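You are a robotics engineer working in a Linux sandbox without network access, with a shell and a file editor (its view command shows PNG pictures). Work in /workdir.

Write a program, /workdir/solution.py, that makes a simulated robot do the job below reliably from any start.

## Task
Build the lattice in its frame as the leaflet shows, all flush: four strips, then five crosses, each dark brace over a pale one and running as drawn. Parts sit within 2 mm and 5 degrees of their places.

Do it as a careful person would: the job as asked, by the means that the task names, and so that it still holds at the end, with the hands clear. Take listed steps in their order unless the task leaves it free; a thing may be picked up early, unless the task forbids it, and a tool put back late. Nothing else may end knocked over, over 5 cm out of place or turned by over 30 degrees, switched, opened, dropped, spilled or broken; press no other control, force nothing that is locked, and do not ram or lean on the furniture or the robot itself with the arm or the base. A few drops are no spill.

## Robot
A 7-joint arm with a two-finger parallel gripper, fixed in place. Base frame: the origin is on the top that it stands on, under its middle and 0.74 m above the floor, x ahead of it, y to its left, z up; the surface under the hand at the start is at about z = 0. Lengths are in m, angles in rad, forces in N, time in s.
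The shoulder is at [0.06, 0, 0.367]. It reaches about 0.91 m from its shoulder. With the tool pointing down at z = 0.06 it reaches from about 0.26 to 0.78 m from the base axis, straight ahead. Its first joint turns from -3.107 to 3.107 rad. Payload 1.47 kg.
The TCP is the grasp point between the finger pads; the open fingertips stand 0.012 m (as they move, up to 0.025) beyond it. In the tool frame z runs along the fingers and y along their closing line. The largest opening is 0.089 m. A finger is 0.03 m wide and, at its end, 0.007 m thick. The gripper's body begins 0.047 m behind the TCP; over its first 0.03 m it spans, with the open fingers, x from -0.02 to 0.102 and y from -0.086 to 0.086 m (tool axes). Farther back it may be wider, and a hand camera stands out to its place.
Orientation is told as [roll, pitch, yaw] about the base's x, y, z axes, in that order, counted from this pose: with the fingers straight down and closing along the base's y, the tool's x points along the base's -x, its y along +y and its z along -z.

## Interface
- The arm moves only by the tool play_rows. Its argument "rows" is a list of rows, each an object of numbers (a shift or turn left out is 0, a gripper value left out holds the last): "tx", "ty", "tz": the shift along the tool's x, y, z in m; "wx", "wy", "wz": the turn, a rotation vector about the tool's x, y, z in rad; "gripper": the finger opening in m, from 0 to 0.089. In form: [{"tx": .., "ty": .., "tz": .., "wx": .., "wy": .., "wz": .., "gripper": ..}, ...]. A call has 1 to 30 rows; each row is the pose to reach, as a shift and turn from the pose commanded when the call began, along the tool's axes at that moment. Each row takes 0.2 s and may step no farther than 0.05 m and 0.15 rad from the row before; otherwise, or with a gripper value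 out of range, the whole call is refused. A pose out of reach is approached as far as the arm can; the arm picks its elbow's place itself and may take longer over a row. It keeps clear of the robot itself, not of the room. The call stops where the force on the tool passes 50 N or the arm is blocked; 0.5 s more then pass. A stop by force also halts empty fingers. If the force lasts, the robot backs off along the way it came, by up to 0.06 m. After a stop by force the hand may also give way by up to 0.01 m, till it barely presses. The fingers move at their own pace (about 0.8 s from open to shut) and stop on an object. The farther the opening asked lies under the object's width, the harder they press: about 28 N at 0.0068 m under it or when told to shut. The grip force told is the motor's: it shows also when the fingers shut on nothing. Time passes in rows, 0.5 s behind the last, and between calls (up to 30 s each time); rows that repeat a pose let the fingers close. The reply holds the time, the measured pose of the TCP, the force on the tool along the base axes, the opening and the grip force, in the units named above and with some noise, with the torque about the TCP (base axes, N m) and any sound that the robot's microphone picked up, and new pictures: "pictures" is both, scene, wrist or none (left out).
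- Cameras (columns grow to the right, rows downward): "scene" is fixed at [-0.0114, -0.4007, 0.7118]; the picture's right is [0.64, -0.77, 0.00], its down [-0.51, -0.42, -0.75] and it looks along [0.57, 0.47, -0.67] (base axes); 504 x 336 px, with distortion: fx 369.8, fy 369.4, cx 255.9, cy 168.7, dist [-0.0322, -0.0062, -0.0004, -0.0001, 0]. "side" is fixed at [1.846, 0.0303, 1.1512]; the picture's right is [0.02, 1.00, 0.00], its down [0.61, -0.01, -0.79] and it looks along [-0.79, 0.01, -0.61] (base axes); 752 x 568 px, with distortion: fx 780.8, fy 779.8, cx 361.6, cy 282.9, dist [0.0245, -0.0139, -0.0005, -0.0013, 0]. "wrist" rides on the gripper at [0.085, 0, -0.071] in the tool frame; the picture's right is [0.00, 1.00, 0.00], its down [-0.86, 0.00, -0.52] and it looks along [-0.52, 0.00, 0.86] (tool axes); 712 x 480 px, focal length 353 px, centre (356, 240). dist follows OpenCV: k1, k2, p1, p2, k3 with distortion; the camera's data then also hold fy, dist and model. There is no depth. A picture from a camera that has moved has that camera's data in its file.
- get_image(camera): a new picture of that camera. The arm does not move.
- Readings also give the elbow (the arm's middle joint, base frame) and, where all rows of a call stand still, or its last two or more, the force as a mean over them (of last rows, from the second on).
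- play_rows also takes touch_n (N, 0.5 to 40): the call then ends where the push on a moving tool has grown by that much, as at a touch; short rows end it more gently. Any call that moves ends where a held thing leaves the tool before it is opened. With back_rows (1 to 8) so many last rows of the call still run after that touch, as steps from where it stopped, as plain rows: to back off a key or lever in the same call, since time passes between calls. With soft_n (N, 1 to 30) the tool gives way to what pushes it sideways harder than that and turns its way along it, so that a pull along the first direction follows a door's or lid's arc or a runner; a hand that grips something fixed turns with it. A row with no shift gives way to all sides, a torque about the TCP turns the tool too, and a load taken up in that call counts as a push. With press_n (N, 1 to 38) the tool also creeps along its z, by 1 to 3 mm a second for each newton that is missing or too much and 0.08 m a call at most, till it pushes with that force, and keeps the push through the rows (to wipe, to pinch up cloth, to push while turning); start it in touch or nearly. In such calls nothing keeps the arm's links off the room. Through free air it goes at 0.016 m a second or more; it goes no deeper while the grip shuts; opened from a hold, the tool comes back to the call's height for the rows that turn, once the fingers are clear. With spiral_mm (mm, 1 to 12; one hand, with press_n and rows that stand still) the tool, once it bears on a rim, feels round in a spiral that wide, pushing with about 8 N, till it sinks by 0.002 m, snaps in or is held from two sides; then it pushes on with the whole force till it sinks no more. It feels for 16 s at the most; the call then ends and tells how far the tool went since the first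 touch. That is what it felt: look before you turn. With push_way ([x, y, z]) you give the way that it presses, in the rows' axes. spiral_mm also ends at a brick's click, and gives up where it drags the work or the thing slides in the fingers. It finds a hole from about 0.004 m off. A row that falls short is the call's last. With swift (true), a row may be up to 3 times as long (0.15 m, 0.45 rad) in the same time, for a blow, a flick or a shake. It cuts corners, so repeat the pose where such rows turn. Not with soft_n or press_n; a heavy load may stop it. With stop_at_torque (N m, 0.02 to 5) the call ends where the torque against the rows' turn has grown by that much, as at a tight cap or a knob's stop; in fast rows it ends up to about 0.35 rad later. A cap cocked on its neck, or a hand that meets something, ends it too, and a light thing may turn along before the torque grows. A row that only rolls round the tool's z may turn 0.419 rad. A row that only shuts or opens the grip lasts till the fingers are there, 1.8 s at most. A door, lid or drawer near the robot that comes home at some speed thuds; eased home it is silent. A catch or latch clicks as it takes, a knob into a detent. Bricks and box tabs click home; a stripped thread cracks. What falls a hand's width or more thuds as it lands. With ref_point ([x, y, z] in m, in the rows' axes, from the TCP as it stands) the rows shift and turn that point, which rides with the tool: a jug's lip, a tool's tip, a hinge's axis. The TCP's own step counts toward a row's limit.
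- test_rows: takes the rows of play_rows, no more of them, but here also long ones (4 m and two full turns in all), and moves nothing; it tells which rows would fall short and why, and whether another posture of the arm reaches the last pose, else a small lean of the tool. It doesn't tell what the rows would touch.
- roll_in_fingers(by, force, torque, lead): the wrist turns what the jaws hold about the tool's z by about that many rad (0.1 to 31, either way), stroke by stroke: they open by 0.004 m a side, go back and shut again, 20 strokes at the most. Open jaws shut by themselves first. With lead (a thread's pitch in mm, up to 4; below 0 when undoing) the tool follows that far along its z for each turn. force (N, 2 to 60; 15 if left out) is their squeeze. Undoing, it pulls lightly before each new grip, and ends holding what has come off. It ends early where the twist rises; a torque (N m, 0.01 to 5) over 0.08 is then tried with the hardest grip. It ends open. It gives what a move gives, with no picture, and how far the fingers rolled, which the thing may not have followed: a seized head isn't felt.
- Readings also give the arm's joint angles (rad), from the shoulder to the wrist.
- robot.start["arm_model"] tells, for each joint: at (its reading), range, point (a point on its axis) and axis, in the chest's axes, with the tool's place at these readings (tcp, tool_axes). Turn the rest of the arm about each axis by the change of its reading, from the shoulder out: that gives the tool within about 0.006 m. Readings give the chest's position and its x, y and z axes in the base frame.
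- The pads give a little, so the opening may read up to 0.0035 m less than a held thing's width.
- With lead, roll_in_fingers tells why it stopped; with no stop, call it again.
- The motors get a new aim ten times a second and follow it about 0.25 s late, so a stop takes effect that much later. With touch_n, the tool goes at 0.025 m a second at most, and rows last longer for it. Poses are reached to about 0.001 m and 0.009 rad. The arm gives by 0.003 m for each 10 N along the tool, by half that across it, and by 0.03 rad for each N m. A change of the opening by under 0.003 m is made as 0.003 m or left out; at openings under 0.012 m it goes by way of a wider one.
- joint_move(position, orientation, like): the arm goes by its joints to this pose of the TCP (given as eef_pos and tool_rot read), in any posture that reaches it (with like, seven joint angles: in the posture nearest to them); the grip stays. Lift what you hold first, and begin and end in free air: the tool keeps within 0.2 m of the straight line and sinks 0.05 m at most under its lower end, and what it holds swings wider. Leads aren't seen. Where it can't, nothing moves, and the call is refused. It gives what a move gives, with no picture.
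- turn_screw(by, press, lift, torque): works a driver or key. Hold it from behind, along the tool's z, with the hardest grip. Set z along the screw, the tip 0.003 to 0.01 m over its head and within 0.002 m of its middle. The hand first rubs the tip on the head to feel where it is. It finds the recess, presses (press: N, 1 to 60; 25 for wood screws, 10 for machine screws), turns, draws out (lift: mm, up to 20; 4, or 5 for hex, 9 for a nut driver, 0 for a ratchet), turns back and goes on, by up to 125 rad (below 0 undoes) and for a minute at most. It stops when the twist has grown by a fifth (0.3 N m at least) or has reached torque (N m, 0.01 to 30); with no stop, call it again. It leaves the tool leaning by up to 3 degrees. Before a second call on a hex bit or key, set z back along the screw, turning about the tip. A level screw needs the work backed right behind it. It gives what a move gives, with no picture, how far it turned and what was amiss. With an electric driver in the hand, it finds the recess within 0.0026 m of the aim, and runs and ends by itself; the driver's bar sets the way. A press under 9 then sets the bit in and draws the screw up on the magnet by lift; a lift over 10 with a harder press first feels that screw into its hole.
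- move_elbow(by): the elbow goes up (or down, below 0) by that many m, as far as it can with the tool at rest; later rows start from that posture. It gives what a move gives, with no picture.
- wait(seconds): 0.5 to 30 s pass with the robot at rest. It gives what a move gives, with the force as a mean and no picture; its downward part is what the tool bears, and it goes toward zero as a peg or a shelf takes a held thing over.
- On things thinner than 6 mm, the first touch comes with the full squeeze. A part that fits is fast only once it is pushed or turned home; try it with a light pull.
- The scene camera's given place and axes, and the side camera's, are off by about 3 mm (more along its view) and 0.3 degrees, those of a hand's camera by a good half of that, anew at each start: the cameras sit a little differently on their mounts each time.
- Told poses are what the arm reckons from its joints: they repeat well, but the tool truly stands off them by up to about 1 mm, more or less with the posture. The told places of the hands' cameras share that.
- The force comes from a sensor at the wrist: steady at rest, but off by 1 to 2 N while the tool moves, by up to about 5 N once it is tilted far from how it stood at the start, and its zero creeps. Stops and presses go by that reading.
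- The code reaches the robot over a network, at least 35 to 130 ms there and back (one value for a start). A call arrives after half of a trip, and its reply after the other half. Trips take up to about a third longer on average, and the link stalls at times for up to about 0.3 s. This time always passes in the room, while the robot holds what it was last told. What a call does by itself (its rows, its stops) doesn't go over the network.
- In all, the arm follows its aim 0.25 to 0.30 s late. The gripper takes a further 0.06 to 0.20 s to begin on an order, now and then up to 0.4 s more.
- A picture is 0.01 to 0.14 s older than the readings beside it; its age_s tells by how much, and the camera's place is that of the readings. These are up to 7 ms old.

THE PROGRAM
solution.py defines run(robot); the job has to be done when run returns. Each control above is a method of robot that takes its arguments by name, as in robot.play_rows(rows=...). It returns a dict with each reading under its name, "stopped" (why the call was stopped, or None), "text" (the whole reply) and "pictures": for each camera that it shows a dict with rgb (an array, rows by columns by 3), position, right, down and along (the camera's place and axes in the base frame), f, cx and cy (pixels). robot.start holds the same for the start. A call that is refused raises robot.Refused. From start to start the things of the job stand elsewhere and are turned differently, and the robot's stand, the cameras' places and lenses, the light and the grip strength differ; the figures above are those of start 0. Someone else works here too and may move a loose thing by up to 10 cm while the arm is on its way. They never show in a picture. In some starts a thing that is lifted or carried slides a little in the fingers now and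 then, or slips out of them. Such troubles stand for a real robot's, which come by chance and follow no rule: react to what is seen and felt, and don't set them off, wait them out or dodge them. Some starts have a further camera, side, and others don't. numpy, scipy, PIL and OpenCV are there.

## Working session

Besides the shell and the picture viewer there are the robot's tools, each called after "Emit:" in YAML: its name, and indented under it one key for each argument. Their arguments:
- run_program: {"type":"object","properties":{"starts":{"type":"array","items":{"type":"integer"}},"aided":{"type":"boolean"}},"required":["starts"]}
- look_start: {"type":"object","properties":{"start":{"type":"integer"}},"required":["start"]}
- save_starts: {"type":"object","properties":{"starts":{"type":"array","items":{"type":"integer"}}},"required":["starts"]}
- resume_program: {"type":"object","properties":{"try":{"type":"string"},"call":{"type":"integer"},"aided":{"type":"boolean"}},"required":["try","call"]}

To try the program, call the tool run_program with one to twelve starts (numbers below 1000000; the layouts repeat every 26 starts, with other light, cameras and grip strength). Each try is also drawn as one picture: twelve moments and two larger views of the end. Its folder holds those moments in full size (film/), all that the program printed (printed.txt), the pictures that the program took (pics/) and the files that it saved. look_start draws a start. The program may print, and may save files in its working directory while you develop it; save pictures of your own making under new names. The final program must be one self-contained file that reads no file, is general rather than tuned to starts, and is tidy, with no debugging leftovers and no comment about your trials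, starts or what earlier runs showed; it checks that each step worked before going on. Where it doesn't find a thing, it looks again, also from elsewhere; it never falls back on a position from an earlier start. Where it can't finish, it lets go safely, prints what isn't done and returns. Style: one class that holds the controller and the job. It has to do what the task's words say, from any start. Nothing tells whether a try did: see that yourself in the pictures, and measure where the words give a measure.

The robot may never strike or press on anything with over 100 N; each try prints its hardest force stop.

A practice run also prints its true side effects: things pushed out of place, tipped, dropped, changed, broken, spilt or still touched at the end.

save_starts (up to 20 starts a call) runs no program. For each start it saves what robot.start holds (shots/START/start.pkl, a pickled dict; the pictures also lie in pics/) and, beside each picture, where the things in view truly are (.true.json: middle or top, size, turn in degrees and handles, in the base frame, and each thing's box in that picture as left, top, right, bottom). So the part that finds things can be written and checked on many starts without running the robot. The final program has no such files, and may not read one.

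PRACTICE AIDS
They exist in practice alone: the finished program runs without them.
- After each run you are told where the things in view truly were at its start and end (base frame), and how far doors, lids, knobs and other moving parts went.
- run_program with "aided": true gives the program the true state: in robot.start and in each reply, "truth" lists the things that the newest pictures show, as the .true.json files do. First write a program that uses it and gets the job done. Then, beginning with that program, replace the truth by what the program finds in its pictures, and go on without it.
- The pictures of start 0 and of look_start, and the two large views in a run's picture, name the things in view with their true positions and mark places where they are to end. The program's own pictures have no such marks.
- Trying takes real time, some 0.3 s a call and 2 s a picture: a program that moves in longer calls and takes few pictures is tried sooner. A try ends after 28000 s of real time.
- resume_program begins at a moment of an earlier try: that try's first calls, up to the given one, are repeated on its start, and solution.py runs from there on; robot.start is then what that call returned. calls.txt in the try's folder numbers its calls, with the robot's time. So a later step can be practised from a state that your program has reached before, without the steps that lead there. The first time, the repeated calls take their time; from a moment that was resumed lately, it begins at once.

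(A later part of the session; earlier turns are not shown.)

View /workdir/v/all_a.png

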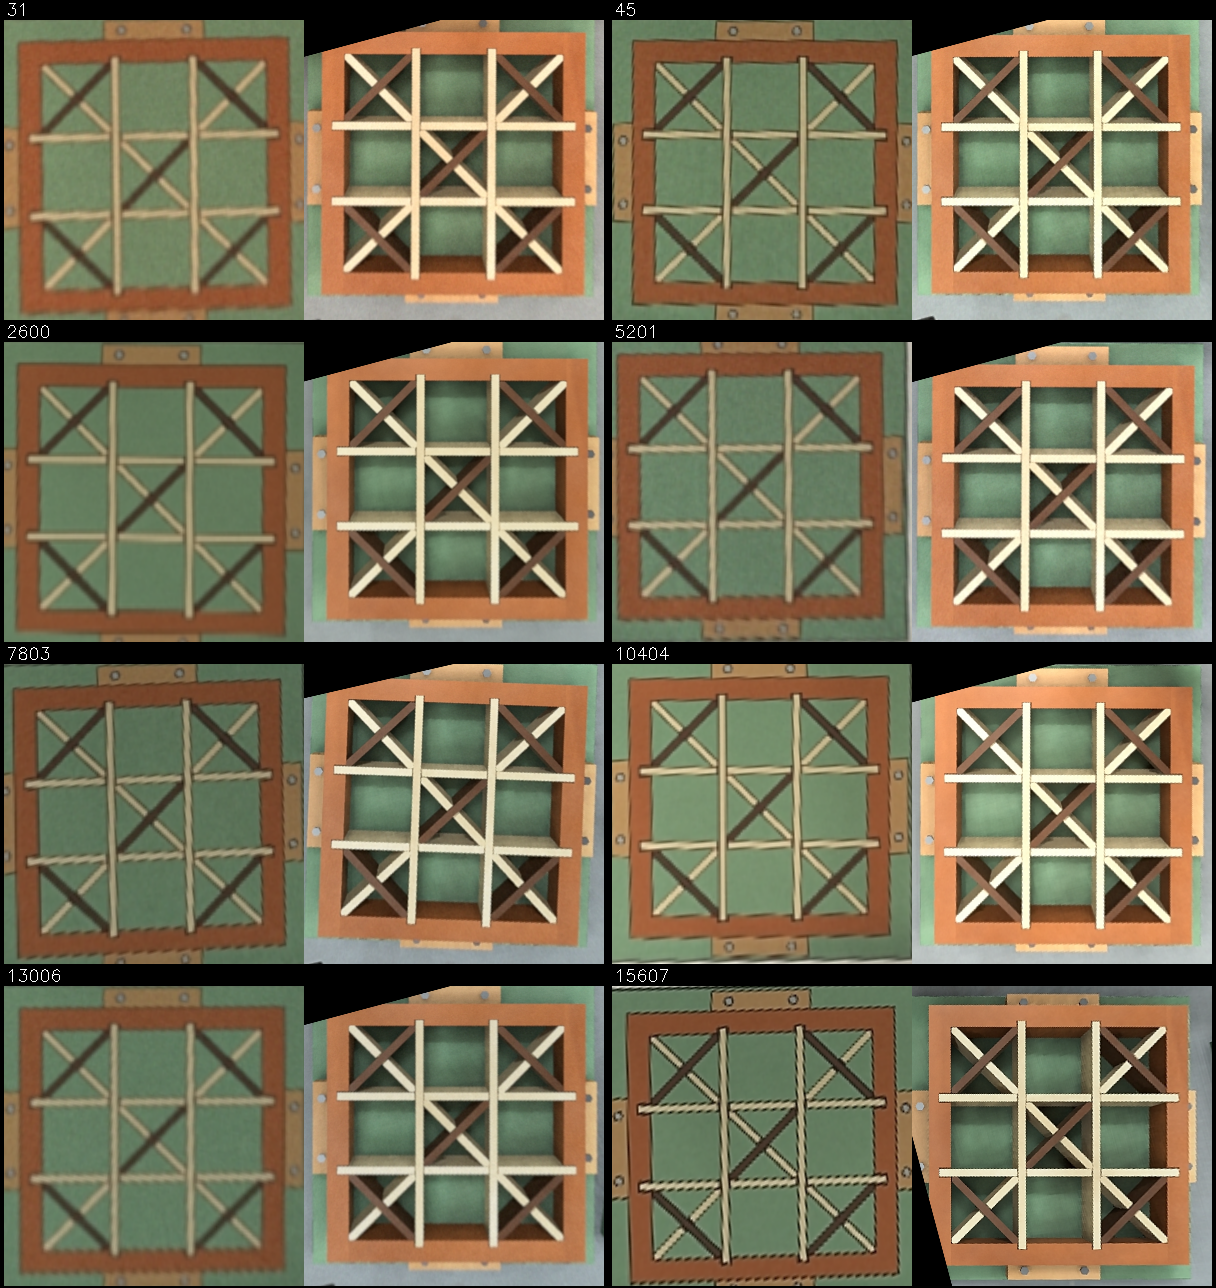

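View /workdir/v/all_b.png

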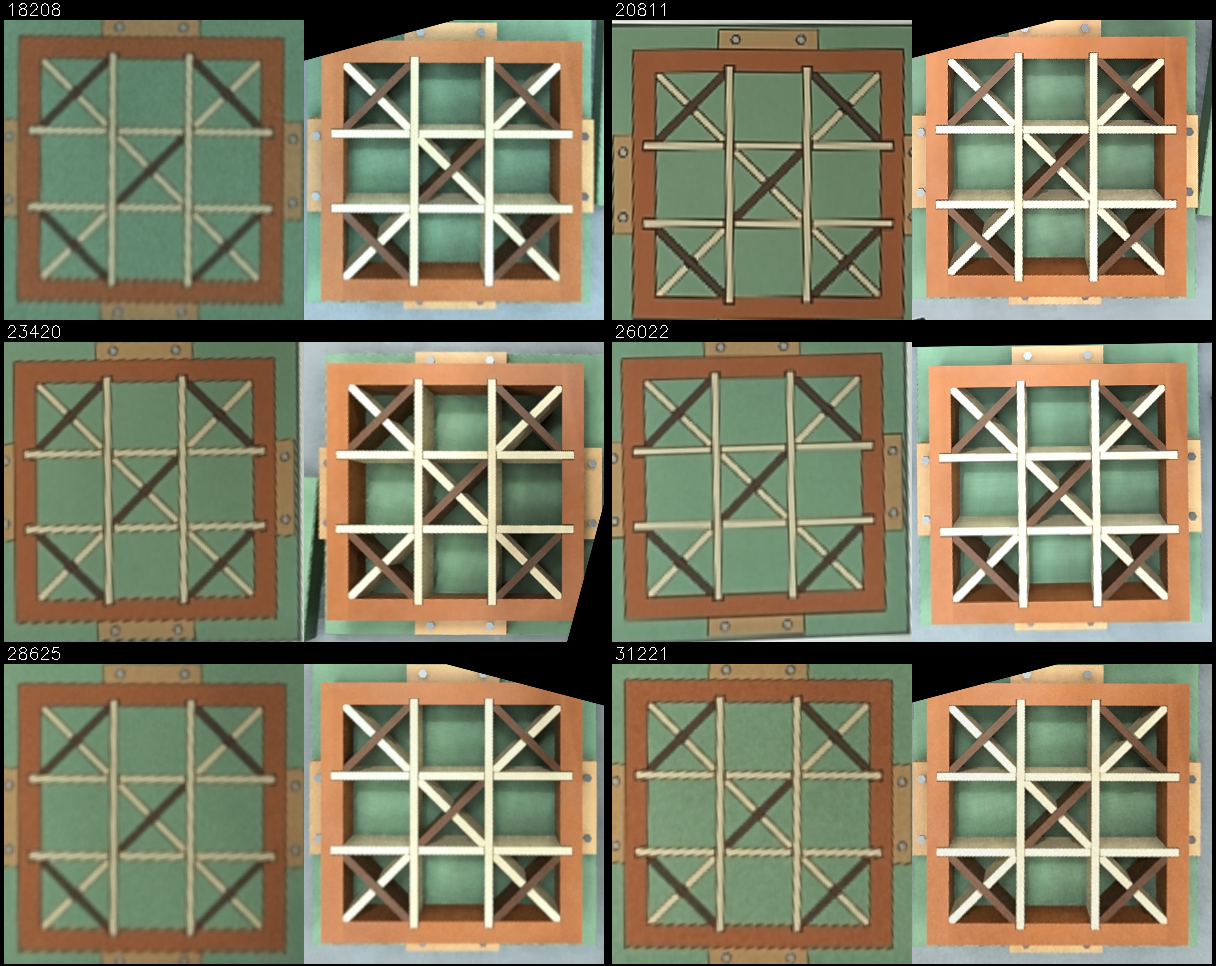

